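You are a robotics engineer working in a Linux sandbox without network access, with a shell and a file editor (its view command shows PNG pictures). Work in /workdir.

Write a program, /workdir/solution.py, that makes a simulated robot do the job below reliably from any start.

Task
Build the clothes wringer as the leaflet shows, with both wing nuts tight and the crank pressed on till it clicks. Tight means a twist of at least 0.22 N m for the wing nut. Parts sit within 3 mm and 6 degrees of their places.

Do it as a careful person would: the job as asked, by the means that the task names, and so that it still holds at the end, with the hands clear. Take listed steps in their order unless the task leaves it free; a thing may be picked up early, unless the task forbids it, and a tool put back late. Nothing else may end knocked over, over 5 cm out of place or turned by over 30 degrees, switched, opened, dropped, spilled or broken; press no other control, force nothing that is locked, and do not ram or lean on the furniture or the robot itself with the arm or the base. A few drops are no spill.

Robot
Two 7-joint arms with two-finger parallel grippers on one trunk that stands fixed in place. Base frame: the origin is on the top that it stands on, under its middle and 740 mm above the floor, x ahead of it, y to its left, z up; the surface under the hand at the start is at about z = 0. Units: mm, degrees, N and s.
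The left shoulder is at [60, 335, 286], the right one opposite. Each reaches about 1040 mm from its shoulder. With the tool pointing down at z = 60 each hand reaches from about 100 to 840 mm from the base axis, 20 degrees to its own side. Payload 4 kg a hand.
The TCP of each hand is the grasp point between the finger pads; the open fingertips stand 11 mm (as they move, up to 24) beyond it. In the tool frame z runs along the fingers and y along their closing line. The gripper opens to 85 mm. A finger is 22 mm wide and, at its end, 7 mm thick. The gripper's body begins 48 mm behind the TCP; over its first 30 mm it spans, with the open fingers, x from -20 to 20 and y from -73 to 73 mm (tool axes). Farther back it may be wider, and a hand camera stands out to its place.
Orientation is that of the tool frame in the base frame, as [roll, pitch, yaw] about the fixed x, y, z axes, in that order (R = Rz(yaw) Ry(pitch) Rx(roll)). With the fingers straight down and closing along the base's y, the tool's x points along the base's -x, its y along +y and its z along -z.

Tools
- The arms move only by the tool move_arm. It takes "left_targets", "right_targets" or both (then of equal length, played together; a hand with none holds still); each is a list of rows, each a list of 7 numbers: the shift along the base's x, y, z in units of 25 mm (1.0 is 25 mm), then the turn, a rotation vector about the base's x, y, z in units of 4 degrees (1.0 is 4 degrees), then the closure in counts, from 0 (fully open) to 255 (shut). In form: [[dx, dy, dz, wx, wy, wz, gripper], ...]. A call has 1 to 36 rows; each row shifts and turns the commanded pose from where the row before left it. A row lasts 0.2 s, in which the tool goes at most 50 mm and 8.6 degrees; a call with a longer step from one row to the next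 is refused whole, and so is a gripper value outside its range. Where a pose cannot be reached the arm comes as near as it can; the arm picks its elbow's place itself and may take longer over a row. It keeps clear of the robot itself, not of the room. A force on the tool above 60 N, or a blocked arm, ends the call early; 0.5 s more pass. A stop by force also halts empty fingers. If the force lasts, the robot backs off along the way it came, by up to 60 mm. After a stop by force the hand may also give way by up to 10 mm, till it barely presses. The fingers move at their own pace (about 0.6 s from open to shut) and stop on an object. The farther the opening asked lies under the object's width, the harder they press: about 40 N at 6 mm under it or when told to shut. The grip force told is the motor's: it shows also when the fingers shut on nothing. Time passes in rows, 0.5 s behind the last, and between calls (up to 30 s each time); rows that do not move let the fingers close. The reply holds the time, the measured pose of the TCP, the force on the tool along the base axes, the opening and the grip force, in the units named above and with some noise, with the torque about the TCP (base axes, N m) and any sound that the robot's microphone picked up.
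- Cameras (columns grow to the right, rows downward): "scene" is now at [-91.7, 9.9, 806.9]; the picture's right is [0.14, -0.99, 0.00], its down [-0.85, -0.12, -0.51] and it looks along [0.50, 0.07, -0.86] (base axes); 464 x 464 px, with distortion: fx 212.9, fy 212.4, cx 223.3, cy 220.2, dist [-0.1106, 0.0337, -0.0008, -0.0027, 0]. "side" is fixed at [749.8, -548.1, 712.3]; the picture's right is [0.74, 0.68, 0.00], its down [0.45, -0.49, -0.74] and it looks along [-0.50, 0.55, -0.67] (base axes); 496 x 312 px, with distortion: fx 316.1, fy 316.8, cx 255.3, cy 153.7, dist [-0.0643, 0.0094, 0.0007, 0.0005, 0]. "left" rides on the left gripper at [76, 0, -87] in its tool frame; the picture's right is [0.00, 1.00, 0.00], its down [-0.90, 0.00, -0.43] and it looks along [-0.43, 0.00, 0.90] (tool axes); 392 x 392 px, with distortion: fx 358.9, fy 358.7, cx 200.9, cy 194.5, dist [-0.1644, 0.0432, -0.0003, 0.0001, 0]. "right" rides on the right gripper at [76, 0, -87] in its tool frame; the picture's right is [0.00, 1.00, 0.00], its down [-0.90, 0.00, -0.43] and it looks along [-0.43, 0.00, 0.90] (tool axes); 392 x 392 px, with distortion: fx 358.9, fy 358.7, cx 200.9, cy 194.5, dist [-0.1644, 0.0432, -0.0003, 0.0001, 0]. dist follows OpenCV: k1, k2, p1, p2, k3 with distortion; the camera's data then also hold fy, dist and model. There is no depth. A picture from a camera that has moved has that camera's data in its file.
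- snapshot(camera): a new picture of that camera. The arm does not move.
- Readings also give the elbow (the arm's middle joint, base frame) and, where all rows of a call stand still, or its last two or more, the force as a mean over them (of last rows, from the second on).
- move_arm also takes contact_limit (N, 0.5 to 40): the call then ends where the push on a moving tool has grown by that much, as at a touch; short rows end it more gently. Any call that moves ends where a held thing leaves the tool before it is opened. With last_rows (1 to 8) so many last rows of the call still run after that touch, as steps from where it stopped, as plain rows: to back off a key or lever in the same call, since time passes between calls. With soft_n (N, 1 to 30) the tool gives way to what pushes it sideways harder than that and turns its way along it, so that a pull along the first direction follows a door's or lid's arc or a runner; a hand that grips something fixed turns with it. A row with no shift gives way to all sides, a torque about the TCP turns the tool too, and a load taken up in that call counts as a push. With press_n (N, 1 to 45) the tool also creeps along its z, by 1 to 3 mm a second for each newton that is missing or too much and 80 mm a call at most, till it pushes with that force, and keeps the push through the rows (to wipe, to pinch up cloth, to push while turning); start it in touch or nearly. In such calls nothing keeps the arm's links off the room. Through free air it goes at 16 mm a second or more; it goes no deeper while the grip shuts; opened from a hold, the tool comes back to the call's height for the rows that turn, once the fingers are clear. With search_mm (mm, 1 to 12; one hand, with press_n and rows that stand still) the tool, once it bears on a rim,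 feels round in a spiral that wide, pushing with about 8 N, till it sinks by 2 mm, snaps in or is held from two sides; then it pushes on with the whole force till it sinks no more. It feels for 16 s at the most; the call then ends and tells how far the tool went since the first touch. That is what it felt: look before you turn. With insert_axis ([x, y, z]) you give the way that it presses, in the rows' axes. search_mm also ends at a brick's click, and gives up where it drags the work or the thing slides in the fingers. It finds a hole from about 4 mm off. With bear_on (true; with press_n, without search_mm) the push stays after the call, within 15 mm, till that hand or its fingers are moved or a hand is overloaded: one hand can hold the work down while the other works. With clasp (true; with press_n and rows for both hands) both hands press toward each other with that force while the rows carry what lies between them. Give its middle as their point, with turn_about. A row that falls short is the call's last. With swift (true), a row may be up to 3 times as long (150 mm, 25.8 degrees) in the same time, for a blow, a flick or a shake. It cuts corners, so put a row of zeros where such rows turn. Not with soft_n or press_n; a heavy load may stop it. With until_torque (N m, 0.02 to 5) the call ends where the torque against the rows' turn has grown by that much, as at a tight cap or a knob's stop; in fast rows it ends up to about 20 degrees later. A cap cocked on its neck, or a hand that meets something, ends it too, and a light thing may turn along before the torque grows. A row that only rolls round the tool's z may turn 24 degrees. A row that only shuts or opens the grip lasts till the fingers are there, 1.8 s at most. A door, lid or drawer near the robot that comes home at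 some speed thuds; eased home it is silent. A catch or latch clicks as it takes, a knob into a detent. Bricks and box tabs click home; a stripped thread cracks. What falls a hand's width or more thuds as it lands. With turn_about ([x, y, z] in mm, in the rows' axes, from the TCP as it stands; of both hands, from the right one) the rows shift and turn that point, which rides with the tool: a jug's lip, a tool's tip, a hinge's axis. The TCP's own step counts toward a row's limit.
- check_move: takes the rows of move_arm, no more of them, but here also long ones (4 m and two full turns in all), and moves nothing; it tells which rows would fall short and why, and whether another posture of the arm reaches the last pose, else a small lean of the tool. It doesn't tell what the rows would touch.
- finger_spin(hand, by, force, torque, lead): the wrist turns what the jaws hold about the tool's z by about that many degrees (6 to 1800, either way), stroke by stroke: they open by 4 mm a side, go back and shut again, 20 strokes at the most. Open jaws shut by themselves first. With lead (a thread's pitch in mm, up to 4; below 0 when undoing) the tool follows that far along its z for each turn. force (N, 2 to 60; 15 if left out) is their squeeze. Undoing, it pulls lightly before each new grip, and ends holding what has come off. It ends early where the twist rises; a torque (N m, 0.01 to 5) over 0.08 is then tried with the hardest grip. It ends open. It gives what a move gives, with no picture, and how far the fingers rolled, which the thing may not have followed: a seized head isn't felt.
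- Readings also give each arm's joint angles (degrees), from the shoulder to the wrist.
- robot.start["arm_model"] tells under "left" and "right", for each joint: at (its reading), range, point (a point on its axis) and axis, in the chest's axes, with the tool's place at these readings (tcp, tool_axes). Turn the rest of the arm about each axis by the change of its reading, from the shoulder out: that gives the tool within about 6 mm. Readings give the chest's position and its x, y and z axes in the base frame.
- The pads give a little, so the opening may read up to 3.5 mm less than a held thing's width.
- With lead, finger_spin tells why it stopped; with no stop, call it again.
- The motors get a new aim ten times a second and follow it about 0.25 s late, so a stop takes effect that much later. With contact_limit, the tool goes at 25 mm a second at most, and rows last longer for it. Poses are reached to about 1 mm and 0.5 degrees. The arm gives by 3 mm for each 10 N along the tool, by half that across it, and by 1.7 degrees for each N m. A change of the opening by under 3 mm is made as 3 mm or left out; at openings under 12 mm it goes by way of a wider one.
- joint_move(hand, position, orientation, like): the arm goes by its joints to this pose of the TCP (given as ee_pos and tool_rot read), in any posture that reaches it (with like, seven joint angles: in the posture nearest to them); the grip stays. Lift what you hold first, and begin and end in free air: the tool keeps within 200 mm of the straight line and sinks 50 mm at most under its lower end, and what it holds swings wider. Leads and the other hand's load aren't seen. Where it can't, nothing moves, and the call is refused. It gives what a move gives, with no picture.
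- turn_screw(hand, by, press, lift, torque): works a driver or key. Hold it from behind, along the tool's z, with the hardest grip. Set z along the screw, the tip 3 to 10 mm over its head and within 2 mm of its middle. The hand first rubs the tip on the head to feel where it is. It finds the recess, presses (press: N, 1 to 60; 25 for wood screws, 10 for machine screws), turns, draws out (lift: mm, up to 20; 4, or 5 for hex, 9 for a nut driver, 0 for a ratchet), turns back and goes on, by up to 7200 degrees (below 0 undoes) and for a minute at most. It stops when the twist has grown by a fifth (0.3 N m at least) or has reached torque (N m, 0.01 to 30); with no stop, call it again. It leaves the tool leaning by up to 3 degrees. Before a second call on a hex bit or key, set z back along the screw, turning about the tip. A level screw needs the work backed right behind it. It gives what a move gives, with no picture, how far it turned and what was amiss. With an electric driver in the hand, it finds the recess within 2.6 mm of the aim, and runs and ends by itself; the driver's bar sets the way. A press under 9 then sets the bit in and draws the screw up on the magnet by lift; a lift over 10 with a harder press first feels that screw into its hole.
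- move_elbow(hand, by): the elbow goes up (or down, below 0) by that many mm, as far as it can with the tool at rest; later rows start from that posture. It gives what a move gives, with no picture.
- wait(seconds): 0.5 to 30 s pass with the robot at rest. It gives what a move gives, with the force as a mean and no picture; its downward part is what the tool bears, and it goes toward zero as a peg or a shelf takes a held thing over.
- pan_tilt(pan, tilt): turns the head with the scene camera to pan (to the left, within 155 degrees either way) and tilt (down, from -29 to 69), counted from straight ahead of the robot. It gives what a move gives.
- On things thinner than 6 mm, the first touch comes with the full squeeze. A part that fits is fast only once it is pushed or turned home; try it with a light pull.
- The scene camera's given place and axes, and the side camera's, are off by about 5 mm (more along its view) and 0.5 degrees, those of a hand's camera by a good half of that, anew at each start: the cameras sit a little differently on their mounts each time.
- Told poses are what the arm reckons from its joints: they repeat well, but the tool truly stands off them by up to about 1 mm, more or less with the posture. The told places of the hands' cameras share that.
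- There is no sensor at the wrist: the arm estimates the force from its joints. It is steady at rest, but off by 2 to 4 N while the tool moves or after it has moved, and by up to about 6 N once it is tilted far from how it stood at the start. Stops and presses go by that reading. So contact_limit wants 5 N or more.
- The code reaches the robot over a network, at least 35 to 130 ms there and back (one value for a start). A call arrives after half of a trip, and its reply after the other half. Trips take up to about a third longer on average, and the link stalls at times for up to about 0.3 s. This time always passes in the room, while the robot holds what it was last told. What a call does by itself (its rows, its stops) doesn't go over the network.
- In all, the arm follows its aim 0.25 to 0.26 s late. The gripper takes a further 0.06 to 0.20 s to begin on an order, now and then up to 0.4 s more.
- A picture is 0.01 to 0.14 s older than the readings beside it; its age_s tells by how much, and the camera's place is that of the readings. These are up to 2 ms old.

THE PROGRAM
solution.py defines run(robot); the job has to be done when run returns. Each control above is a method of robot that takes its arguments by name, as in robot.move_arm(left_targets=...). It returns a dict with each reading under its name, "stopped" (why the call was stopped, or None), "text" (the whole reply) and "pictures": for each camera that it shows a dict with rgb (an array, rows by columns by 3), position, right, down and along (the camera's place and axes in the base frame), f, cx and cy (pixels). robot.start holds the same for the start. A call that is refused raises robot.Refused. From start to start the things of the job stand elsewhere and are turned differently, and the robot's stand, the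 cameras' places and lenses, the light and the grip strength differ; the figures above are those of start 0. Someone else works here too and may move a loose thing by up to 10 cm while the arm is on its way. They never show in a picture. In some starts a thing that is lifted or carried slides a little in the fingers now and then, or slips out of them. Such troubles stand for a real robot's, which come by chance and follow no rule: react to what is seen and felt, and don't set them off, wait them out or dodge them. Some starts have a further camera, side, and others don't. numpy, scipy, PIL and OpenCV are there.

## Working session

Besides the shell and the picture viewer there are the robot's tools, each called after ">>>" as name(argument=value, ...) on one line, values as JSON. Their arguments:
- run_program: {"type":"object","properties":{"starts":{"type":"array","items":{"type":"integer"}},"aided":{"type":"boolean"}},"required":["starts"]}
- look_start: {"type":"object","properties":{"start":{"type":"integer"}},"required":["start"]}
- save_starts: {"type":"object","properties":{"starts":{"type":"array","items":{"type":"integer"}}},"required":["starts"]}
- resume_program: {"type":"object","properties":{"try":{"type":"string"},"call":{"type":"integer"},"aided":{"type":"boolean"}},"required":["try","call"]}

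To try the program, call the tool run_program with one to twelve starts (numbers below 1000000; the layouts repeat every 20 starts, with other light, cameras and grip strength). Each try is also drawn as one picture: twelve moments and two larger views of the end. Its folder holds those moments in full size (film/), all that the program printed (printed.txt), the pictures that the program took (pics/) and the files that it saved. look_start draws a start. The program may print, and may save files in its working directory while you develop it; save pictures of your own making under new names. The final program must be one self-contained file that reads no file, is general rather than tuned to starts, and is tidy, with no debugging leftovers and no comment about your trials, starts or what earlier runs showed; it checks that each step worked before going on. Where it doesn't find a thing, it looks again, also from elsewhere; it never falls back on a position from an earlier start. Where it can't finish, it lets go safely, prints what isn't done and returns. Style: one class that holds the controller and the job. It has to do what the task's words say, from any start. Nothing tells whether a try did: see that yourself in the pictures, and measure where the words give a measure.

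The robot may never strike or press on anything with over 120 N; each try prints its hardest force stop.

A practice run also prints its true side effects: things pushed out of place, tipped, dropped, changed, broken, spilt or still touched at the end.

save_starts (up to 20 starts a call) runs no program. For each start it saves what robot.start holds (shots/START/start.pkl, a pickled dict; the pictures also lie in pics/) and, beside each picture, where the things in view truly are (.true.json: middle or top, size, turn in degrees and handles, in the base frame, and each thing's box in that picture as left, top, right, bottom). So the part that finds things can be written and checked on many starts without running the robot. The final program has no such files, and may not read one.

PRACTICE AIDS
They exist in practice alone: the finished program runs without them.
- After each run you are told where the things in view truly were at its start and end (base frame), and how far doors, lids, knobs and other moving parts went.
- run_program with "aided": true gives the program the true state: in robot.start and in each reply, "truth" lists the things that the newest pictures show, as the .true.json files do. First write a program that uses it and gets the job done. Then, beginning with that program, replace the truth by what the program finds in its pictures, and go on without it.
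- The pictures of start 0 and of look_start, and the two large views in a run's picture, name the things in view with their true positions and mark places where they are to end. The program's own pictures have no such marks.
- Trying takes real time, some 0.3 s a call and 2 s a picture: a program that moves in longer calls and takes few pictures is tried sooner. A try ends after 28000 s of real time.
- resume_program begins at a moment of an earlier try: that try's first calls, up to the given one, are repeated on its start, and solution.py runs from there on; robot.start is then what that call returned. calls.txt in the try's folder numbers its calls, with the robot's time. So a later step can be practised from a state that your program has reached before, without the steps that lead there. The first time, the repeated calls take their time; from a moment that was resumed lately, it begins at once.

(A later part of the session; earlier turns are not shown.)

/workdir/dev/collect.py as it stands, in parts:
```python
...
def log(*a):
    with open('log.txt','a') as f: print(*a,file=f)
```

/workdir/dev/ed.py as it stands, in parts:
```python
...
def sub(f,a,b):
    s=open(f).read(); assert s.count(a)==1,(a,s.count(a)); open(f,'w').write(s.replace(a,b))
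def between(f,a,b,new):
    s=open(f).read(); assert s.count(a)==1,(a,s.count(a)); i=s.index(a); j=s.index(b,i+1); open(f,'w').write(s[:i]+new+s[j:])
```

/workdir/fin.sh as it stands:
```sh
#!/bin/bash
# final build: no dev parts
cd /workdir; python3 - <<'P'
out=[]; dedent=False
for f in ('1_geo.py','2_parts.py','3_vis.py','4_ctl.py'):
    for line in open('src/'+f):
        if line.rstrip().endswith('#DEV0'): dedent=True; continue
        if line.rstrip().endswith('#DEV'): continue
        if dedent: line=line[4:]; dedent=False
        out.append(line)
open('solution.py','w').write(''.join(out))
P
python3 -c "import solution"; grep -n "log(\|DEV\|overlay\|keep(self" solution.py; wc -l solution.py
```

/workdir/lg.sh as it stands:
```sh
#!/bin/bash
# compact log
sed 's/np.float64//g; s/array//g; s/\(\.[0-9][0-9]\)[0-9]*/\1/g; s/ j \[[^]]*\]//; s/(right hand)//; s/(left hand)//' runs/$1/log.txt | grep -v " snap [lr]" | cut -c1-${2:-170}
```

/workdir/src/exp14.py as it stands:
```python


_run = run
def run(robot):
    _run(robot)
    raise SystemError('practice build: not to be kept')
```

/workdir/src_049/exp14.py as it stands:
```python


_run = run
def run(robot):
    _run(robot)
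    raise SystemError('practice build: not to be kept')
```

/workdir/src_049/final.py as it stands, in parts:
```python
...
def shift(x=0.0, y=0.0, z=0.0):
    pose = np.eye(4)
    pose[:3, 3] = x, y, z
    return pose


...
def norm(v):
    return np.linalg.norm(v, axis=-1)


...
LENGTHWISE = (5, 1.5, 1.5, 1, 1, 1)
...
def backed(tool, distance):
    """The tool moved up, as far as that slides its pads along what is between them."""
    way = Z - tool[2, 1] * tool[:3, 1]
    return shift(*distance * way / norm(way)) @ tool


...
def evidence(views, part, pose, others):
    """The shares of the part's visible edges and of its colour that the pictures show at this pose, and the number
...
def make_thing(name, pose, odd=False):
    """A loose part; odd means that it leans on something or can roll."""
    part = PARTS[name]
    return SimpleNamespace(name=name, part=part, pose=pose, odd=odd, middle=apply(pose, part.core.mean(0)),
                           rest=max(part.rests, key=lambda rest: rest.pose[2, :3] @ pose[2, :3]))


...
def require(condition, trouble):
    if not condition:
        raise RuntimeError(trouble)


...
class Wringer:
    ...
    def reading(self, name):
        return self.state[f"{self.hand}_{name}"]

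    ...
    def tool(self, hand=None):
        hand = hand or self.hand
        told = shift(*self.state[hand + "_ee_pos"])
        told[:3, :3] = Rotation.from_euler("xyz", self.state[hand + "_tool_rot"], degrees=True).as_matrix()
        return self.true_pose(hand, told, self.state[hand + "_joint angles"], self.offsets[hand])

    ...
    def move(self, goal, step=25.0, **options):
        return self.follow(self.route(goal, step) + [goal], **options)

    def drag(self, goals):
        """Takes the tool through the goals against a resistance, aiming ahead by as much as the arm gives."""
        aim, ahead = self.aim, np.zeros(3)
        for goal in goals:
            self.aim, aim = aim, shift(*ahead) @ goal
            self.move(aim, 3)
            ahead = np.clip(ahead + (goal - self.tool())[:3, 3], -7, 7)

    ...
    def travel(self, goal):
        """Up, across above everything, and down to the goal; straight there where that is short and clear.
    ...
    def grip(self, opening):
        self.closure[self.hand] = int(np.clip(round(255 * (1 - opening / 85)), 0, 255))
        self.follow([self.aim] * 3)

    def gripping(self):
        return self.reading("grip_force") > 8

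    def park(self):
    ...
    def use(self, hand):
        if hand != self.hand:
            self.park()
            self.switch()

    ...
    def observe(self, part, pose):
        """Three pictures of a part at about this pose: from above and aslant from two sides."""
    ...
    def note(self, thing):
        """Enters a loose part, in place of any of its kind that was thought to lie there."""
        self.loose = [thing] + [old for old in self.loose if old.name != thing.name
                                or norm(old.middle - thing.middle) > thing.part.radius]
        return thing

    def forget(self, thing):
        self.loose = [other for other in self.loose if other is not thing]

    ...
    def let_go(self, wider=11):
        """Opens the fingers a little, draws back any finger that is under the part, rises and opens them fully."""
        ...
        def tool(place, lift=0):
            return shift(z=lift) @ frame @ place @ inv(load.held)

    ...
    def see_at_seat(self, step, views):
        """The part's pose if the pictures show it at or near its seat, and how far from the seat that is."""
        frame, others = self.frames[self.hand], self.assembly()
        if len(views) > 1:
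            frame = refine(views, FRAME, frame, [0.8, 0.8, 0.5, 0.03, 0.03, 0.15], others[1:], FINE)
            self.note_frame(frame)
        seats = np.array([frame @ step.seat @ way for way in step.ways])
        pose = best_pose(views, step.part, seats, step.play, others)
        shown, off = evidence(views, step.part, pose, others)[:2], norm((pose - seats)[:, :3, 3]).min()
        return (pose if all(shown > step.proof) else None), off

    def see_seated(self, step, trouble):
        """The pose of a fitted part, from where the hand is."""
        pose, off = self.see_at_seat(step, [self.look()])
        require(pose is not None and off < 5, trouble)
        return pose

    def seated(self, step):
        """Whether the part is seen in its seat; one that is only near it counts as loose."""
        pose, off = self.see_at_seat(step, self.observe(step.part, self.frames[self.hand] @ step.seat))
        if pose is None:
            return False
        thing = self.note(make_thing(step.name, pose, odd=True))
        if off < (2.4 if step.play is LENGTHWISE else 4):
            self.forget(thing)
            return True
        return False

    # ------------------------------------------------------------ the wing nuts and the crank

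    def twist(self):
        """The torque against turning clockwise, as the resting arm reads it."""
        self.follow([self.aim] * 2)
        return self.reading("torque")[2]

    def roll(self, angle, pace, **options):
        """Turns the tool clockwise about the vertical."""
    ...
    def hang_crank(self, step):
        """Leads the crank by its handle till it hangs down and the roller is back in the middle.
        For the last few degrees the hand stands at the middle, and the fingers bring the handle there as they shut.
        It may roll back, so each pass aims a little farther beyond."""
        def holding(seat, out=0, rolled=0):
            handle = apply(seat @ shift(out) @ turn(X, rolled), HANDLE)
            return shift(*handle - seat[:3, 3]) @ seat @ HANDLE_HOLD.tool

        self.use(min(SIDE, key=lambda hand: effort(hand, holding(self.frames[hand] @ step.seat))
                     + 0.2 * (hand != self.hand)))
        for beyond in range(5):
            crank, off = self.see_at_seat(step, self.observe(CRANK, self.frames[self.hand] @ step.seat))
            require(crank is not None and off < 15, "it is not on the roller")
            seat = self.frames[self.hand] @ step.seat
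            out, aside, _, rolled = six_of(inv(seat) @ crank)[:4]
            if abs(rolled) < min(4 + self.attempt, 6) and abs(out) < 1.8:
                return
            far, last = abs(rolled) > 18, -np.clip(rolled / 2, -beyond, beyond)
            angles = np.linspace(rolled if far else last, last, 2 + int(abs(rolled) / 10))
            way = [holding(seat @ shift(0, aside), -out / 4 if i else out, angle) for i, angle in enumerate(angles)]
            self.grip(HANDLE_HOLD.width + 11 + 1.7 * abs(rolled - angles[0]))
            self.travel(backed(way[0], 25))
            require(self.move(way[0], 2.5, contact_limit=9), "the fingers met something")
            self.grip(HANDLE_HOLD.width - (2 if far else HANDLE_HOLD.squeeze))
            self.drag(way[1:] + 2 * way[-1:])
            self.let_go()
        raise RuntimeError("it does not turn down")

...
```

```bash
cd /workdir && for r in 048_start510 048_start601 044_start507 047_start509; do echo == $r; ./lg.sh $r 200 | grep "HANG\|SEATED crank [0-9]" ; done; ./lg.sh 048_start601 200 | awk '/KEEP top roller/{p=1} /KEEP pressure/{p=0} p' | cut -c1-170 | tail -42; cat dev/ed.py
```

```text
== 048_start510
SEATED crank 3 True 3.3 [-3.1 0.88 0.79 44.88 0.03 0.03] [0.82 0.95] TRUE [344.0, -166.0, 56.0] y1.0 t90 d[0.72 -16.95 -8.19]
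HANG -3.14 44.87 -0.0
SEATED crank 3 True 1.1 [0.21 -0.85 0.68 0.8 -0.48 -0.63] [0.79 0.94] TRUE [325.0, -170.0, 49.0] y1.0 t90 d[0.92 -23.61 -24.08]
== 048_start601
SEATED crank 3 True 3.1 [-3.13 0.23 -0.07 55.73 -1.2 1.05] [0.83 0.93] TRUE [379.0, -21.0, 60.0] y11.0 t90 d[-0.96 -11.8 -4.99]
HANG -3.14 55.73 -0.0
SEATED crank 3 True 1.2 [-0.74 -0.84 0.39 0.25 -0.67 -0.44] [0.79 0.93] TRUE [358.0, -28.0, 49.0] y16.0 t90 d[1.62 -26.4 -23.98]
== 044_start507
SEATED crank 3 True 3.6 [-3.49 -0.26 -1.04 53.34 -0.93 0.83] [0.8 0.91] TRUE [337.0, 185.0, 59.0] y-175.0 t90 d[0.29 -12.36 -4.43]
HANG -4.27 53.33 0.0
SEATED crank 3 True 1.1 [-0.21 -1.1 0.17 -2.18 -0.15 0.42] [0.82 0.92] TRUE [357.0, 190.0, 49.0] y4.0 t90 d[71.36 23.81 -22.99]
SEATED crank 3 True 1.0 [-0.4 -0.7 0.59 -2.58 -0.08 0.46] [0.81 0.92] TRUE [357.0, 190.0, 49.0] y4.0 t90 d[71.58 23.57 -23.14]
SEATED crank 3 True 1.0 [-0.51 -0.84 0.34 -13.47 -0.17 0.47] [0.81 0.92] TRUE [362.0, 191.0, 49.0] y5.0 t90 d[71.7 23.23 -19.16]
HANG -1.36 -13.46 0.0
SEATED crank 3 True 1.6 [0.86 -0.65 1.21 -1.66 -0.06 -0.07] [0.81 0.93] TRUE [357.0, 191.0, 49.0] y5.0 t90 d[70.67 24.46 -24.1 ]
SEATED crank 3 True 1.4 [0.84 -0.95 0.54 -2.23 0.05 0.94] [0.81 0.92] TRUE [357.0, 191.0, 49.0] y5.0 t90 d[71.09 23.67 -23.09]
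SEATED crank 3 True 1.5 [0.93 0.43 1.04 11.03 -0.1 0.58] [0.77 0.91] TRUE [350.0, 191.0, 49.0] y-174.0 t90 d[1.34 -23.07 -20.6 ]
HANG -0.11 11.02 0.0
SEATED crank 3 True 1.5 [0.63 -0.92 1.06 9.37 -0.06 0.15] [0.75 0.91] TRUE [352.0, 191.0, 49.0] y-175.0 t90 d[0.98 -22.61 -21.21]
HANG -0.19 9.36 0.0
SEATED crank 3 True 1.0 [0.56 -0.69 0.48 -0.32 -0.25 -0.12] [0.82 0.92] TRUE [356.0, 191.0, 49.0] y2.0 t90 d[72.17 22.95 -24.16]
SEATED crank 3 True 1.6 [0.45 -0.52 1.39 0.11 -0.07 -0.54] [0.81 0.91] TRUE [356.0, 191.0, 49.0] y2.0 t90 d[71.94 23.37 -24.91]
== 047_start509
#281 t594/562 5 l [269.2 388.7 195.8] [-179.9 -24.9 90. ] F [0.9 0.4 -1. ] T [-0.01 0.15 0.04] o 85.3 0.0
#283 t596/563 4 l [270.2 462. 193.7] [179.8 -1.1 90.3] F [0.5 -0.9 -0.2] T [0.09 -0.03 0.01] o 85.3 0.0
#285 t598/565 6 l [340. 389.1 180.8] [-154. -22.6 79.3] F [-1.1 -1.3 -0.9] T [0.36 -0.02 -0.19] o 85.3 0.1
inspect top roller [265.14 419.85 24.03] 0 [0.01 0. 1. ] False [0.9 0.96 850. ] TRUE [265.0, 421.0, 24.0] y-90.0 t90 d[-0.14 1.15 -0.03]
plan top roller 0.75 left 0.0 ((0.01), 0) 0 lean [0.26 9.63 -0. ] [-9.81 -1.93 0. ] w 40 0 101
#287 t612/585 6 l [340. 389.2 290. ] [-154.1 -22.5 79.4] F [-0.3 -1. -2.6] T [0.41 0.11 -0.06] o 85.3 0.1
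#288 t616/588 17 l [302.1 419.2 289.2] [-179.8 -9.9 -180. ] F [1.7 -1.1 1. ] T [0.24 0.33 -0.04] o 85.3 0.0
#289 t617/588 move_elbow l {'by': 300} [302.2 419.1 289.3] [-179.8 -9.8 -180. ] F [1.7 -1.2 1. ] T [0.24 0.33 -0.04] o 85.3 0.1
#290 t619/590 7 l [301.8 420.6 141.7] [-179.8 -10.3 -180. ] F [0. -0.7 -0.3] T [0.2 0.11 -0.03] o 85.3 0.0
near [-0.03 0.08 -0.17] [265.11 419.92 23.86] [-0.01 -0. 89.99] 0.96 TRUE [265.0, 421.0, 24.0] y-90.0 t90 d[-0.11 1.08 0.14]
#292 t620/591 4 l [255.6 421.1 92.5] [-179.8 -10.2 -180. ] F [0.5 0. -0.4] T [0.12 0.01 -0.05] o 85.3 0.1
#293 t622/592 3 l [256.4 421.1 92.9] [179.9 -10.2 -180. ] F [0.54 -0.36 -0.38] T [0.12 0.13 -0.08] o 51.2 0.0
#294 t623/593 3 l [256.7 420.4 66.7] [179.9 -10.2 -180. ] F [-0.1 0.3 -0.4] T [0.13 0.06 -0.01] o 51.2 0.1
near [0.58 0.11 -0.86] [265.69 420.03 23. ] [-0.02 -0. 89.98] 0.83 TRUE [265.0, 421.0, 24.0] y-90.0 t90 d[-0.69 0.97 1. ]
#296 t627/596 14 l {'contact_limit': 8} [257.1 420.7 35.9] [179.9 -10.2 -179.9] F [0.3 -0.7 -0.2] T [0.13 0.09 -0.12] o 51.2 0.1
#297 t629/597 3 l [257.2 420.6 36. ] [179.9 -10.2 -179.9] F [0.35 -0.84 -0.14] T [0.14 0.1 -0.13] o 39.6 26.7
held [1.46 -0.05 -0.29 0.01 -0.05 0.15] seen [1.48 -0.06 -0.8 0.01 -0.02 0.15] 0.8 0.78 TRUE [265.0, 421.0, 24.0] y-90.0 t90 d[0.52 0.96 1. ]
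#299 t631/600 5 l [257.4 420.5 59.5] [179.9 -10.2 -180. ] F [0.1 -0.2 -4.9] T [0.08 0.11 0.02] o 39.6 26.5
#300 t632/601 3 l [256.8 420.1 89.6] [179.9 -10.3 -180. ] F [0.8 -0.6 -5.4] T [0.1 0.19 -0.09] o 39.6 26.8
#301 t634/603 7 l [257.9 359.1 89.6] [-172.6 -3.2 128. ] F [-0.3 -1.3 -5.1] T [0.27 0.02 0.06] o 39.6 26.4
#302 t637/606 10 l [258.1 359.4 289.8] [-172.7 -3.2 128.2] F [0.5 -1. -4.3] T [0.33 0.12 -0.15] o 39.6 27.0
#303 t643/613 29 l [258.1 111.8 289.3] [179.7 -10.1 -78.4] F [2.1 0. -5.3] T [-0.12 0.32 0.05] o 39.6 26.8
#304 t644/614 move_elbow l {'by': 300} [257.8 111.9 289.2] [179.7 -10.1 -78.4] F [1.8 0.3 -5.4] T [-0.14 0.3 0.05] o 39.6 26.4
#305 t645/615 2 l [259. 111.3 289.9] [-179.8 -9.6 -79. ] F [1.7 0.3 -4.9] T [-0.09 0.18 0.04] o 39.6 27.0
watch 0.18 0.78 0.79 TRUE [258.0, 120.0, 278.0] y11.0 t89 d[1.3 -1.15 1.13]
frame [-0.39 -0. -0.09 -0. -0.01 0.02] [(0.89)]
#307 t647/617 4 l [328.7 125.5 290.1] [-179.9 -10.2 -78.6] F [0.2 -1.9 -4.8] T [0.23 0.04 -0.08] o 39.6 26.0
#308 t652/622 21 l {'contact_limit': 9} [327.8 126. 194.1] [-179.9 -10.1 -78.6] F [1.3 -0.2 -3.7] T [0.06 0.12 0.01] o 39.6 27.3
watch 0.26 0.76 0.75 TRUE [326.0, 134.0, 182.0] y11.0 t90 d[1.17 -0.45 0.84]
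frame [-0.41 -0.01 -0.11 -0. -0.01 0.02] [(0.89), (0.9)]
#310 t653/624 4 l [327.8 124.9 190.1] [-179.9 -10.2 -78.6] F [1.9 -0.1 -4.3] T [-0.1 0.34 0.04] o 39.6 26.8
#311 t661/632 36 l {'contact_limit': 9} [327.7 125.4 142.8] [-179.9 -10.1 -78.6] F [1. 0. -3.1] T [-0.04 0.13 0.01] o 39.6 26.5
#312 t665/639 18 l {'contact_limit': 9} [328.3 125.3 124.6] [-179.9 -10.2 -78.6] F [-0.6 0.2 -2.1] T [0. -0.03 0.05] o 39.6 26.2 stopped in row 18 : the force on the tool
POKE top roller [0. 0.] -0.15
#313 t667/640 3 l [328.4 125.3 124.6] [-179.9 -10.2 -78.6] F [-0.5 -0.26 0.1 ] T [0.07 -0.02 0.03] o 51.2 0.0
#314 t669/641 6 l [328.5 125.7 149.7] [-179.9 -10.2 -78.6] F [1.2 0.2 -0.3] T [-0.04 0.2 0.08] o 51.2 0.1
#315 t670/643 6 l [328.5 125.3 259.8] [-179.9 -10.2 -78.6] F [0.2 0.3 -0.9] T [-0.13 0.04 0.02] o 51.2 0.0
#316 t672/644 3 l [328.6 125.4 259.7] [-179.9 -10.2 -78.6] F [0.22 0.34 -0.84] T [-0.13 0.04 0.02] o 85.3 0.0
#317 t674/645 5 l [328.6 158.7 284.4] [-179.7 -25.2 -90.1] F [1.8 -1.7 0. ] T [0.23 0.28 -0.05] o 85.3 0.1
#319 t676/646 5 l [396.1 172.7 266.5] [153.6 -27.1 -78.3] F [-0.6 -1.5 -0.7] T [0.09 -0.05 -0.01] o 85.3 0.0
#321 t678/648 6 l [314.6 224.7 256.7] [-173.4 -48.3 -93.8] F [2.1 -1.1 -1.4] T [-0.05 0.17 -0.13] o 85.3 0.1
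SEATED top roller 3 True 2.0 [-1.76 -0.78 -0.43 0.64 -0.49 0.23] [0.89 0.95] TRUE [326.0, 134.0, 112.0] y11.0 t90 d[-1.16 0.7 -0.08]
P='/workdir/src/2_parts.py'; V='/workdir/src/3_vis.py'; C='/workdir/src/4_ctl.py'; G='/workdir/src/1_geo.py'
def sub(f,a,b):
    s=open(f).read(); assert s.count(a)==1,(a,s.count(a)); open(f,'w').write(s.replace(a,b))
def between(f,a,b,new):
    s=open(f).read(); assert s.count(a)==1,(a,s.count(a)); i=s.index(a); j=s.index(b,i+1); open(f,'w').write(s[:i]+new+s[j:])
```

```bash
cd /workdir && python3 - <<'P'
exec(open('dev/ed.py').read())
sub(C,'''        """The part's pose if the pictures show it at or near its seat, and how far from the seat that is."""''',
'''        """The part's pose if the pictures show it at or near its seat, and how it stands off, in the frame's axes."""''')
sub(C,'''        shown, off = evidence(views, step.part, pose, others)[:2], norm((pose - seats)[:, :3, 3]).min()
        log('SEATED', step.name, len(views), all(shown > step.proof), round(off, 1),''',
'''        shown = evidence(views, step.part, pose, others)[:2]
        off = min((pose - seats)[:, :3, 3] @ frame[:3, :3], key=norm)
        log('SEATED', step.name, len(views), all(shown > step.proof), round(norm(off), 1),''')
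sub(C,'require(pose is not None and off < 5, trouble)','require(pose is not None and norm(off) < 5, trouble)')
between(C,'    def seated(self, step):','    # ------------------------------------------------------------ the wing nuts and the crank',
'''    def move_along(self, step, thing, distance):
        """Lifts a part just clear of its seat and sets it down that much farther along the frame."""
        plan = self.plan([thing], step.holds, [(0, step.seat)], step.lifts, 3.3, 55)
        if not plan:
            return
        self.use(plan.hand)
        frame, hold = self.frames[self.hand], plan.hold
        goal = frame @ step.seat @ hold.tool
        self.grip(hold.width + 11)
        self.travel(backed(goal, 30))
        if self.move(goal, 2.5, contact_limit=8):
            self.grip(hold.width - hold.squeeze)
            start = self.tool()
            end = shift(*distance * frame[:3, 0]) @ start
            self.drag([shift(z=3) @ start, shift(z=3) @ end, end])
            log('ALONG', step.name, round(distance, 2), (self.tool() - start)[:3, 3] @ frame[:3, :3], self.reading('opening'), self.reading('contact_force'))  #DEV
        self.let_go()

    def seated(self, step):
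        """Whether the part is seen in its seat; one that is only near it counts as loose.
        A part with play along the frame is brought to the middle."""
        for allowed in (0.9, 1.2, np.inf):
            pose, off = self.see_at_seat(step, self.observe(step.part, self.frames[self.hand] @ step.seat))
            if pose is None:
                return False
            thing = self.note(make_thing(step.name, pose, odd=True))
            if step.play is not LENGTHWISE or abs(off[0]) < allowed or norm(off) > 5.5:
                break
            self.move_along(step, thing, -off[0])
        if norm(off) < (2.4 if step.play is LENGTHWISE else 4):
            self.forget(thing)
            return True
        return False

''')
sub(C,'require(crank is not None and off < 15, "it is not on the roller")','require(crank is not None and norm(off) < 15, "it is not on the roller")')
sub(C,'and abs(out) < 1.8:','and abs(off[0]) < min(1.3 + self.attempt / 4, 1.8):')
sub(C,'''            way = [holding(seat @ shift(0, aside), -out / 4 if i else out, angle) for i, angle in enumerate(angles)]
''','''            way = [holding(seat @ shift(0, aside), out - 1.25 * off[0] * (i > 0), angle)
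                   for i, angle in enumerate(angles)]
''')
P
./ex.sh "" exp14.py && echo ok
```

```text
ok
```

>>> run_program(starts=[614,616], aided=true)

```text
start 614: the program crashed; ended at 2285 s after 1120 calls; force stops 0; side effects: none; picture: runs/050_start614/film.png
truly, at the start (base frame, mm): wringer frame middle [396.0, 21.0, 101.0], turned -94.0 degrees; drip pan middle [330.0, 243.0, 15.0], turned 0.0 degrees; bearing block middle [237.0, -255.0, 15.0], turned -90.0 degrees; pressure block middle [361.0, -255.0, 18.0], turned -90.0 degrees; bearing block middle [299.0, -255.0, 15.0], turned -90.0 degrees; pressure block middle [450.0, -240.0, 18.0], turned 170.0 degrees; crank roller middle [330.0, 391.0, 24.0], turned -90.0 degrees; top roller middle [315.0, 321.0, 24.0], turned -90.0 degrees; leaf spring middle [330.0, -319.0, 13.0], turned 0.0 degrees; top bar middle [330.0, -401.0, 12.0], turned 0.0 degrees; wing nut middle [227.0, 110.0, 16.0], turned 0.0 degrees; wing nut middle [227.0, 38.0, 16.0], turned 0.0 degrees; wringer crank middle [228.0, -59.0, 17.0], turned 0.0 degrees; wringer leaflet middle [591.0, -283.0, 133.0], turned -92.0 degrees; wringer tray middle [330.0, -335.0, 7.0], turned -90.0 degrees; crank tray middle [227.0, 10.0, 8.0], turned -90.0 degrees
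truly, at the end (base frame, mm): wringer frame middle [395.0, 21.0, 101.0], turned -94.0 degrees; drip pan middle [396.0, 22.0, 26.0], turned 86.0 degrees; bearing block middle [388.0, -73.0, 56.0], turned -94.0 degrees; pressure block middle [388.0, -73.0, 132.0], turned 86.0 degrees; bearing block middle [401.0, 116.0, 56.0], turned -94.0 degrees; pressure block middle [402.0, 117.0, 133.0], turned -94.0 degrees; crank roller middle [396.0, 39.0, 73.0], turned -4.0 degrees; top roller middle [396.0, 21.0, 113.0], turned -4.0 degrees; leaf spring middle [395.0, 22.0, 155.0], turned 86.0 degrees; top bar middle [395.0, 22.0, 174.0], turned 86.0 degrees; wing nut middle [406.0, -75.0, 193.0], turned -92.0 degrees; wing nut middle [384.0, 117.0, 193.0], turned 17.0 degrees; wringer crank middle [407.0, 184.0, 49.0], turned -2.0 degrees; wringer tray middle [330.0, -335.0, 7.0], turned -90.0 degrees; roller tray middle [330.0, 315.0, 7.0], turned -90.0 degrees
crank: it does not click
The wringer is built.
Traceback (most recent call last):
  File "solution.py", line 1858, in run
    raise SystemError('practice build: not to be kept')
SystemError: practice build: not to be kept

start 616: the program crashed; ended at 2169 s after 1026 calls; force stops 0; side effects: none; picture: runs/050_start616/film.png
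truly, at the start (base frame, mm): wringer frame middle [361.0, -64.0, 101.0], turned -94.0 degrees; drip pan middle [330.0, 193.0, 15.0], turned 0.0 degrees; bearing block middle [237.0, -305.0, 15.0], turned -90.0 degrees; pressure block middle [361.0, -305.0, 18.0], turned -90.0 degrees; bearing block middle [299.0, -305.0, 15.0], turned -90.0 degrees; pressure block middle [405.0, -320.0, 18.0], turned 51.0 degrees; crank roller middle [330.0, 341.0, 24.0], turned -90.0 degrees; top roller middle [315.0, 271.0, 24.0], turned -90.0 degrees; leaf spring middle [330.0, -369.0, 13.0], turned 0.0 degrees; top bar middle [330.0, -451.0, 12.0], turned 0.0 degrees; wing nut middle [227.0, 60.0, 16.0], turned 0.0 degrees; wing nut middle [165.0, -6.0, 9.0], turned 51.0 degrees; wringer crank middle [228.0, -109.0, 17.0], turned 0.0 degrees; wringer leaflet middle [585.0, -320.0, 133.0], turned -90.0 degrees; wringer tray middle [330.0, -385.0, 7.0], turned -90.0 degrees; crank tray middle [227.0, -40.0, 8.0], turned -90.0 degrees
truly, at the end (base frame, mm): wringer frame middle [361.0, -64.0, 101.0], turned -94.0 degrees; drip pan middle [361.0, -63.0, 26.0], turned 85.0 degrees; bearing block middle [354.0, -158.0, 56.0], turned 86.0 degrees; pressure block middle [354.0, -158.0, 132.0], turned 86.0 degrees; bearing block middle [369.0, 31.0, 56.0], turned -94.0 degrees; pressure block middle [369.0, 32.0, 132.0], turned 86.0 degrees; crank roller middle [362.0, -46.0, 73.0], turned -5.0 degrees; top roller middle [361.0, -64.0, 112.0], turned -5.0 degrees; leaf spring middle [361.0, -63.0, 154.0], turned 85.0 degrees; top bar middle [361.0, -63.0, 174.0], turned 85.0 degrees; wing nut middle [350.0, 32.0, 193.0], turned 8.0 degrees; wing nut middle [371.0, -160.0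, 193.0], turned 102.0 degrees; wringer crank middle [374.0, 99.0, 49.0], turned 176.0 degrees; wringer tray middle [330.0, -385.0, 7.0], turned -90.0 degrees; roller tray middle [330.0, 265.0, 7.0], turned -90.0 degrees; wringer leaflet middle [585.0, -320.0, 133.0], turned -90.0 degrees
bearing block: it is no longer where it was
The wringer is built.
Traceback (most recent call last):
  File "solution.py", line 1858, in run
    raise SystemError('practice build: not to be kept')
SystemError: practice build: not to be kept
```

```bash
cd /workdir; for r in 050_start614 050_start616; do echo == $r; ./lg.sh $r 200 | grep "HANG\|ALONG\|TROUBLE\|TWIST\|SEATED \(crank\|drip\|top roller\|leaf\)" ; done
```

```text
== 050_start614
SEATED drip pan 3 True 4.9 [2.96 -0.51 3.83 0.03 -2.41 0.12] [0.84 0.87] TRUE [396.0, 23.0, 29.0] y86.0 t2 d[-2.65 -0.54 -1.13]
ALONG drip pan -2.96 [-3.12 0.16 -0.1 ] 57.9 [2.2, 1.7, -0.4]
SEATED drip pan 3 True 0.8 [0.29 -0.68 -0.34 -0.31 -0.33 0.02] [0.87 0.88] TRUE [396.0, 21.0, 26.0] y86.0 t0 d[-1.86 1.15 0.37]
SEATED crank roller 3 True 1.4 [1.29 0.3 -0.45 0.05 -0.27 -0.03] [0.85 0.76] TRUE [397.0, 40.0, 73.0] y-5.0 t90 d[-2.08 0.67 0.64]
ALONG crank roller -1.29 [-0.9 -0.07 0.1 ] 39.3 [1.2, 0.2, -5.1]
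SEATED crank roller 3 True 0.6 [0.04 0.43 -0.37 0.03 0.06 0.01] [0.81 0.77] TRUE [396.0, 39.0, 73.0] y-5.0 t90 d[-1.73 1.6 0.61]
SEATED top roller 3 True 2.6 [2.51 0.08 -0.79 -3.76 0.14 -0.36] [0.87 0.93] TRUE [396.0, 24.0, 112.0] y-5.0 t90 d[-1.2 0.55 0.83]
ALONG top roller -2.51 [-2.61 0. 0.4 ] 39.6 [2.5, -0.5, -3.6]
SEATED top roller 3 True 0.7 [-0.19 0.26 -0.62 0.54 0.04 -0.24] [0.88 0.92] TRUE [395.0, 21.0, 112.0] y-5.0 t90 d[-1.68 1.12 0.46]
SEATED leaf spring 3 True 1.6 [1.07 -0.98 -0.65 -2.45 -0.17 0.19] [0.9 0.9] TRUE [396.0, 22.0, 154.0] y86.0 t1 d[-1.8 0.38 0.18]
ALONG leaf spring -1.07 [-1.41 0.09 -0. ] 26.1 [-2.0, -0.1, -1.2]
SEATED leaf spring 3 True 1.5 [-0.11 -1.41 -0.44 -2.92 -0. -0.03] [0.91 0.91] TRUE [397.0, 21.0, 154.0] y86.0 t1 d[-1.7 -0.29 -0.04]
TWIST 14 -0.19 -0.3
TWIST 17 0.4 -0.29
TWIST 14 0.86 0.01
TROUBLE crank it does not click
SEATED crank 3 False 6.6 [-6.48 0.34 1.28 100.76 -3.42 -4.21] [0.2 0.24] TRUE [171.0, -80.0, 15.0] y-39.0 t95 d[-214.29 -98.54 -183.58]
SEATED crank 3 True 3.1 [-3. -0.44 -0.41 -56.23 0.5 0.34] [0.84 0.91] TRUE [428.0, 179.0, 59.0] y-5.0 t90 d[68.36 13.15 -3.17]
HANG -3.43 -56.21 -0.0
SEATED crank 3 True 1.8 [-0.76 1.28 -1. -2.54 -0.89 -0.84] [0.81 0.89] TRUE [407.0, 184.0, 49.0] y-2.0 t90 d[67.49 26.14 -22.49]
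== 050_start616
SEATED drip pan 3 True 3.8 [1.87 -0.7 3.18 -0.81 -2.34 -0.65] [0.85 0.91] TRUE [362.0, -62.0, 29.0] y85.0 t2 d[-0.65 -0.48 -0.26]
ALONG drip pan -1.87 [-1.03 -0.88 0.9 ] 58.1 [-1.7, 0.5, 1.1]
SEATED drip pan 3 True 0.3 [0.24 -0.06 0.14 -0.28 0.02 -0.46] [0.86 0.9 ] TRUE [361.0, -63.0, 26.0] y85.0 t0 d[-0.18 -0.1 -0.18]
TROUBLE bearing block it is no longer where it was
SEATED crank roller 3 True 1.6 [-1.54 0.45 0.36 -0.8 0.03 0.29] [0.84 0.82] TRUE [362.0, -47.0, 73.0] y-4.0 t90 d[-0.03 -0.04 -0.21]
ALONG crank roller 1.54 [1.9 0.15 0.4 ] 39.8 [-0.3, -0.1, -5.4]
SEATED crank roller 3 True 0.3 [0.2 0.16 0.17 -2.44 -0.02 0.49] [0.85 0.81] TRUE [362.0, -46.0, 73.0] y-4.0 t90 d[-0.73 0.4 -0.01]
SEATED top roller 3 True 1.6 [1.54 0.54 -0.19 3.71 0.29 -0.15] [0.87 0.91] TRUE [361.0, -62.0, 112.0] y-5.0 t90 d[-0.27 -0.19 0.02]
ALONG top roller -1.54 [-1.43 0.39 -0.2 ] 39.8 [1.5, -0.5, -4.2]
SEATED top roller 3 True 0.6 [0.25 0.56 -0.17 0.92 0.23 -0.23] [0.86 0.91] TRUE [360.0, -63.0, 112.0] y-5.0 t90 d[0.06 0.66 -0. ]
SEATED leaf spring 3 True 0.6 [-0.44 -0.02 -0.41 -2.94 -0.04 -0.08] [0.88 0.91] TRUE [360.0, -64.0, 154.0] y85.0 t0 d[-1.09 1.49 0.17]
TWIST 14 0.76 -0.2
TWIST 14 0.66 0.0
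SEATED crank 3 True 3.1 [-3.14 0.23 -0.15 45.71 -0.25 0.68] [0.8 0.92] TRUE [355.0, 97.0, 56.0] y176.0 t90 d[-0.87 -15.98 -7.28]
HANG -3.34 45.70 -0.0
SEATED crank 3 True 1.3 [-0.41 -1.19 -0.27 1.98 -0.4 -0.83] [0.83 0.93] TRUE [374.0, 99.0, 49.0] y176.0 t90 d[0.46 -24.26 -22.57]
```

```bash
cd /workdir && ./lg.sh 050_start614 230 | awk '/KEEP crank [0-9]/{p=1} p' | awk '/^held/{q=1} q' | grep -v "move_elbow" | sed 's/ T \[[^]]*\]//' | head -48; echo ...; ./lg.sh 050_start614 200 | awk '/TROUBLE crank/{p=1} p' | grep "^plan\|^held\|^watch\|^guide\|POKE\|heard\|FRAME"
```

```text
held [-0.89 -0.28 1.06 -0.52 1.52 0.27] seen [-0.82 -0.29 0.81 -0.52 1.75 0.27] 0.79 0.81 TRUE [228.0, -59.0, 17.0] y0.0 t85 d[0.04 1.34 -0.64]
#965 t1956/2434 5 r [229.2 -43.3 59.9] [-174.9 -3. 179.7] F [0.8 -0.9 -3.1] o 8.7 39.0
#966 t1958/2435 3 r [229.6 -43.1 89.9] [-174.9 -3. 179.8] F [-0.4 -2.4 -1. ] o 0.0 32.3 stopped in row 3 : the held thing left the tool; the commanded pose is now the measured one
#967 t1960/2437 9 r [297.4 30.6 90.2] [172.9 9.6 122. ] F [-0.9 -2.7 0.3] o 0.0 32.3
#968 t1963/2439 9 r [296.7 30.3 290.4] [173. 9.5 122.2] F [-1.2 -2. 0.4] o 0.0 32.5
#969 t1968/2442 21 r [447.3 194.9 290.4] [-179.5 -42.3 -4.2] F [-3.3 -2. 2. ] o 0.0 31.8
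#971 t1970/2444 2 r [447. 195.6 289.6] [-179.5 -42.8 -4.1] F [-2.2 -1.5 1. ] o 0.0 31.7
watch 1.06 0.07 0.09 TRUE [385.0, 117.0, 193.0] y16.0 t0 d[-65.13 -16.53 -140.59]
frame [-0.01 0.35 -0.01 -0. -0. -0. ] [(0.95)]
guide [-0.01 0.35 -0.01 -0. -0. -0. ]
#973 t1972/2446 4 r [377.1 199.5 289.7] [-180. -42.4 -4. ] F [-1. -2.1 3.2] o 0.0 31.7
#974 t1980/2451 36 r {'contact_limit': 9} [377.7 200.1 109.3] [180. -42.5 -4. ] F [-2. -1.9 4.4] o 0.0 31.9
#975 t1982/2453 9 r {'contact_limit': 9} [377.5 200.5 70.5] [180. -42.4 -4.1] F [-0.9 -1.3 3.6] o 0.0 32.4
watch 0.3 0.0 0.0 TRUE [402.0, 117.0, 56.0] y-94.0 t0 d[-63.27 -10.48 -12.29]
frame [-1.13 -0.09 0.24 -0. -0. -0.04] [(0.89), (0.65)]
guide [0.03 -0.69 0.19 -0. -0. -0.04]
#977 t1984/2455 4 r [378.5 196.1 71.2] [180. -42.4 -4.1] F [-2.2 -0.5 2.6] o 0.0 32.2
#978 t1988/2458 22 r {'contact_limit': 9} [376.4 169.3 71. ] [180. -42.4 -4.1] F [-0.9 0.5 2.8] o 0.0 32.4
POKE crank [0. 0.] -3.14
#979 t1990/2459 5 r [376. 165.8 70.8] [180. -42.4 -4.1] F [-0.78 0.23 2.49] o 0.0 32.1
#980 t1992/2460 5 r [375.6 162.9 70.8] [180. -42.4 -4.1] F [-2.15 -0.73 1.46] o 0.0 32.6
#981 t1993/2461 5 r [375.6 159.5 71.2] [180. -42.4 -4.1] F [-2.66 -2. 1.97] o 0.0 32.0
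FRAME MOVED [-8.96 0. 0. 0. 0. 0. ]
#982 t1998/2465 21 r [377.2 197.2 70.5] [180. -42.4 -4.1] F [-0.7 -4.1 2.8] o 0.0 32.1
TROUBLE crank it does not click
aside [203.96 -22.56 15.78 72.55 60.98 71.02] [5.5 -2.07 0. ]
#983 t2001/2467 10 r [377.2 197.2 290.9] [-179.8 -42.5 -4. ] F [-1.4 -2.2 1. ] o 0.0 32.3
#984 t2004/2469 13 r [181.4 -2.9 290.7] [-174.4 -2.2 -4.7] F [0.4 0. 0.9] o 0.0 32.1
#986 t2007/2472 10 r [180.5 -3.6 66.3] [-174.6 -1.3 -4.3] F [-1.5 -3.1 -0.2] o 0.0 32.0
watch 5.24 0.03 0.09 TRUE [173.0, -76.0, 15.0] y-32.0 t96 d[-16.92 -26.95 -33.79]
#988 t2009/2474 7 r {'contact_limit': 8} [181.2 -2.7 44.8] [-174.5 -1.3 -4.3] F [-1.2 -2.2 1.6] o 0.0 32.2
#989 t2012/2476 14 r {'contact_limit': 6} [181. -2.5 33.8] [-174.5 -1.3 -4.3] F [0.5 -2. 3.3] o 0.0 31.8
#990 t2014/2478 3 r [181.4 -1.8 34.9] [-174.4 -1.3 -4.3] F [0.21 -2.07 5.74] o 10.8 0.0
#991 t2016/2479 6 r [180.8 -5.1 58.3] [-174.5 -1.3 -4.3] F [0.8 -2. -0.6] o 10.8 0.0
#992 t2018/2480 10 r [180.5 -5.8 258.8] [-174.3 -1.4 -4.3] F [0.2 -2. -1.3] o 10.8 0.0
#993 t2020/2482 3 r [180.5 -5.7 258.6] [-174.3 -1.4 -4.3] F [0.22 -1.99 -1.26] o 84.9 0.0
#994 t2022/2482 4 r [180.9 -5.7 328.6] [-174.3 -1.4 -4.3] F [-1.6 -2.2 -0.6] o 84.9 0.1
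#995 t2025/2485 16 r [330.5 -432.7 328.1] [179.9 -25.1 89.7] F [-1.5 -2.1 0.3] o 84.9 0.0
#997 t2036/2490 joint_move r [330.9 -432.6 328.5] [179.8 -25.2 89.6] F [-0.8 -2.4 1.4] o 84.9 0.1
#998 t2037/2491 2 r [330.1 -432.5 328.6] [-179.7 -25.2 89.9] F [0.1 -2.2 0.8] o 84.9 0.0
#1000 t2039/2492 7 r [329.7 -231.8 328.9] [-179.9 -25. 90. ] F [-0.1 -3.5 0.5] o 84.9 0.0
#1002 t2041/2494 2 r [329.9 -232.3 329. ] [-179.9 -25.1 90. ] F [-0.1 -3.4 0.5] o 84.9 0.1
#1004 t2043/2495 7 r [329.9 -31.8 329.1] [-179.7 -25.2 89.5] F [-1.6 -3.9 0.9] o 84.9 0.0
#1006 t2045/2496 2 r [330.7 -33.1 329. ] [179.9 -24.8 90. ] F [-1.1 -3. 1.5] o 84.9 0.0
#1008 t2046/2497 3 r [329.9 -33.1 360. ] [179.9 -24.8 90. ] F [0.1 -3.1 -1.5] o 84.9 0.0
#1009 t2049/2499 15 r [301. -520.6 359.4] [180. 0.3 90.1] F [-1.6 -0.8 -0.8] o 84.9 0.1
#1011 t2051/2500 2 r [299.5 -520.6 360.4] [-180. -0.2 89.6] F [-1.4 -0.9 -2.1] o 84.9 0.1
#1012 t2053/2501 5 l [330.1 431.6 329.3] [180. -24.8 -90. ] F [0.7 -0.2 -0.2] o 85.2 0.0
...
watch 5.24 0.03 0.09 TRUE [173.0, -76.0, 15.0] y-32.0 t96 d[-16.92 -26.95 -33.79]
FRAME MOVED [9.63 0.67 0. -0. 0. -0.15]
plan crank 1.11 left 0.02 ((0.22), 0) 0 lean [-9.43 -3.14 0. ] [2.6 33.9 -0. ] w 9 -39 -4
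held [0.09 0.16 -0.31 0.48 -0.42 -0.1 ] seen [-0.03 0.1 -0.01 0.48 -0.45 -0.02] 0.8 0.81 TRUE [171.0, -80.0, 15.0] y-39.0 t95 d[69.26 -7.2 0.55]
watch 0.38 0.78 0.8 TRUE [360.0, 217.0, 274.0] y-4.0 t89 d[69.33 14.36 -2.96]
guide [-0.46 -0.4 -0. -0. 0. 0.04]
watch 0.58 0.8 0.84 TRUE [402.0, 117.0, 56.0] y-94.0 t0 d[-62.39 14.44 -7.7 ]
guide [-1.71 -0.66 -0.24 -0. -0. 0.01]
POKE crank [0. 0.] 0.08
#1074 t2183/2633 5 l [439.8 162.9 74.9] [178.7 -34.7 175.5] F [1.58 23.49 3.83] T [0.24 -0.01 -0.84] o 9.3 40.2 ['heard: snap']
```

```bash
cd /workdir && echo "smallest openings with grip force > 8:"; cat runs/03[2-9]_*/log.txt runs/04*/log.txt runs/050*/log.txt | grep -o " o [0-9.-]* [0-9.]*" | awk '$3>8 && $2<8 {printf "%.0f\n", $2*2}' | sort -n | uniq -c | awk '{print $2/2, $1}' | tr '\n' ';'; echo; grep -h "^plan leaf spring.* w 4 " runs/0[345]*/log.txt | wc -l; grep -h -A14 "^plan leaf spring.* w 4 " runs/0[345]*/log.txt | grep -o " o [0-9.-]* [0-9.]*" | awk '$3>8' | head; grep -n "gripping" src/4_ctl.py
```

```text
smallest openings with grip force > 8:
0 23;
0
71:            require(not self.load or self.gripping(), "it slipped out of the fingers")
150:    def gripping(self):
489:        require(self.gripping() and -4 < narrower < max(hold.squeeze - 4, 4), "the fingers missed it")
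542:        log('PASS', self.gripping(), self.reading("opening"), six_of(inv(pose @ hold.tool) @ self.tool()), self.reading("contact_force"))  #DEV
543:        if self.gripping() and abs(self.reading("opening") - hold.width) < 4:
833:        if self.load and self.gripping():
```

```bash
cd /workdir && python3 - <<'P'
exec(open('dev/ed.py').read())
sub(C,'''        return self.reading("grip_force") > 8
''','''        """Whether the fingers press on something other than each other."""
        return self.reading("grip_force") > 8 and self.reading("opening") > 1
''')
P
./fin.sh; awk 'length>120' solution.py | wc -l; python3 -m pyflakes solution.py 2>/dev/null; diff src_049/final.py solution.py; rm -rf src_051; cp -r src src_051; cp solution.py src_051/final.py; md5sum solution.py
```

```text
650:    red, green, blue = np.moveaxis(np.log(rgb + 4), -1, 0)
1732 solution.py
0
1029c1029,1030
<         return self.reading("grip_force") > 8
---
>         """Whether the fingers press on something other than each other."""
>         return self.reading("grip_force") > 8 and self.reading("opening") > 1
1488c1489
<         """The part's pose if the pictures show it at or near its seat, and how far from the seat that is."""
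---
>         """The part's pose if the pictures show it at or near its seat, and how it stands off, in the frame's axes."""
1495c1496,1497
<         shown, off = evidence(views, step.part, pose, others)[:2], norm((pose - seats)[:, :3, 3]).min()
---
>         shown = evidence(views, step.part, pose, others)[:2]
>         off = min((pose - seats)[:, :3, 3] @ frame[:3, :3], key=norm)
1501c1503
<         require(pose is not None and off < 5, trouble)
---
>         require(pose is not None and norm(off) < 5, trouble)
1503a1506,1522
>     def move_along(self, step, thing, distance):
>         """Lifts a part just clear of its seat and sets it down that much farther along the frame."""
>         plan = self.plan([thing], step.holds, [(0, step.seat)], step.lifts, 3.3, 55)
>         if not plan:
>             return
>         self.use(plan.hand)
>         frame, hold = self.frames[self.hand], plan.hold
>         goal = frame @ step.seat @ hold.tool
>         self.grip(hold.width + 11)
>         self.travel(backed(goal, 30))
>         if self.move(goal, 2.5, contact_limit=8):
>             self.grip(hold.width - hold.squeeze)
>             start = self.tool()
>             end = shift(*distance * frame[:3, 0]) @ start
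>             self.drag([shift(z=3) @ start, shift(z=3) @ end, end])
>         self.let_go()
> 
1505,1510c1524,1534
<         """Whether the part is seen in its seat; one that is only near it counts as loose."""
<         pose, off = self.see_at_seat(step, self.observe(step.part, self.frames[self.hand] @ step.seat))
<         if pose is None:
<             return False
<         thing = self.note(make_thing(step.name, pose, odd=True))
<         if off < (2.4 if step.play is LENGTHWISE else 4):
---
>         """Whether the part is seen in its seat; one that is only near it counts as loose.
>         A part with play along the frame is brought to the middle."""
>         for allowed in (0.9, 1.2, np.inf):
>             pose, off = self.see_at_seat(step, self.observe(step.part, self.frames[self.hand] @ step.seat))
>             if pose is None:
>                 return False
>             thing = self.note(make_thing(step.name, pose, odd=True))
>             if step.play is not LENGTHWISE or abs(off[0]) < allowed or norm(off) > 5.5:
>                 break
>             self.move_along(step, thing, -off[0])
>         if norm(off) < (2.4 if step.play is LENGTHWISE else 4):
1605c1629
<             require(crank is not None and off < 15, "it is not on the roller")
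---
>             require(crank is not None and norm(off) < 15, "it is not on the roller")
1608c1632
<             if abs(rolled) < min(4 + self.attempt, 6) and abs(out) < 1.8:
---
>             if abs(rolled) < min(4 + self.attempt, 6) and abs(off[0]) < min(1.3 + self.attempt / 4, 1.8):
1612c1636,1637
<             way = [holding(seat @ shift(0, aside), -out / 4 if i else out, angle) for i, angle in enumerate(angles)]
---
>             way = [holding(seat @ shift(0, aside), out - 1.25 * off[0] * (i > 0), angle)
>                    for i, angle in enumerate(angles)]
8b01108cf67ec33d2adfb29bf698fec0  solution.py
```

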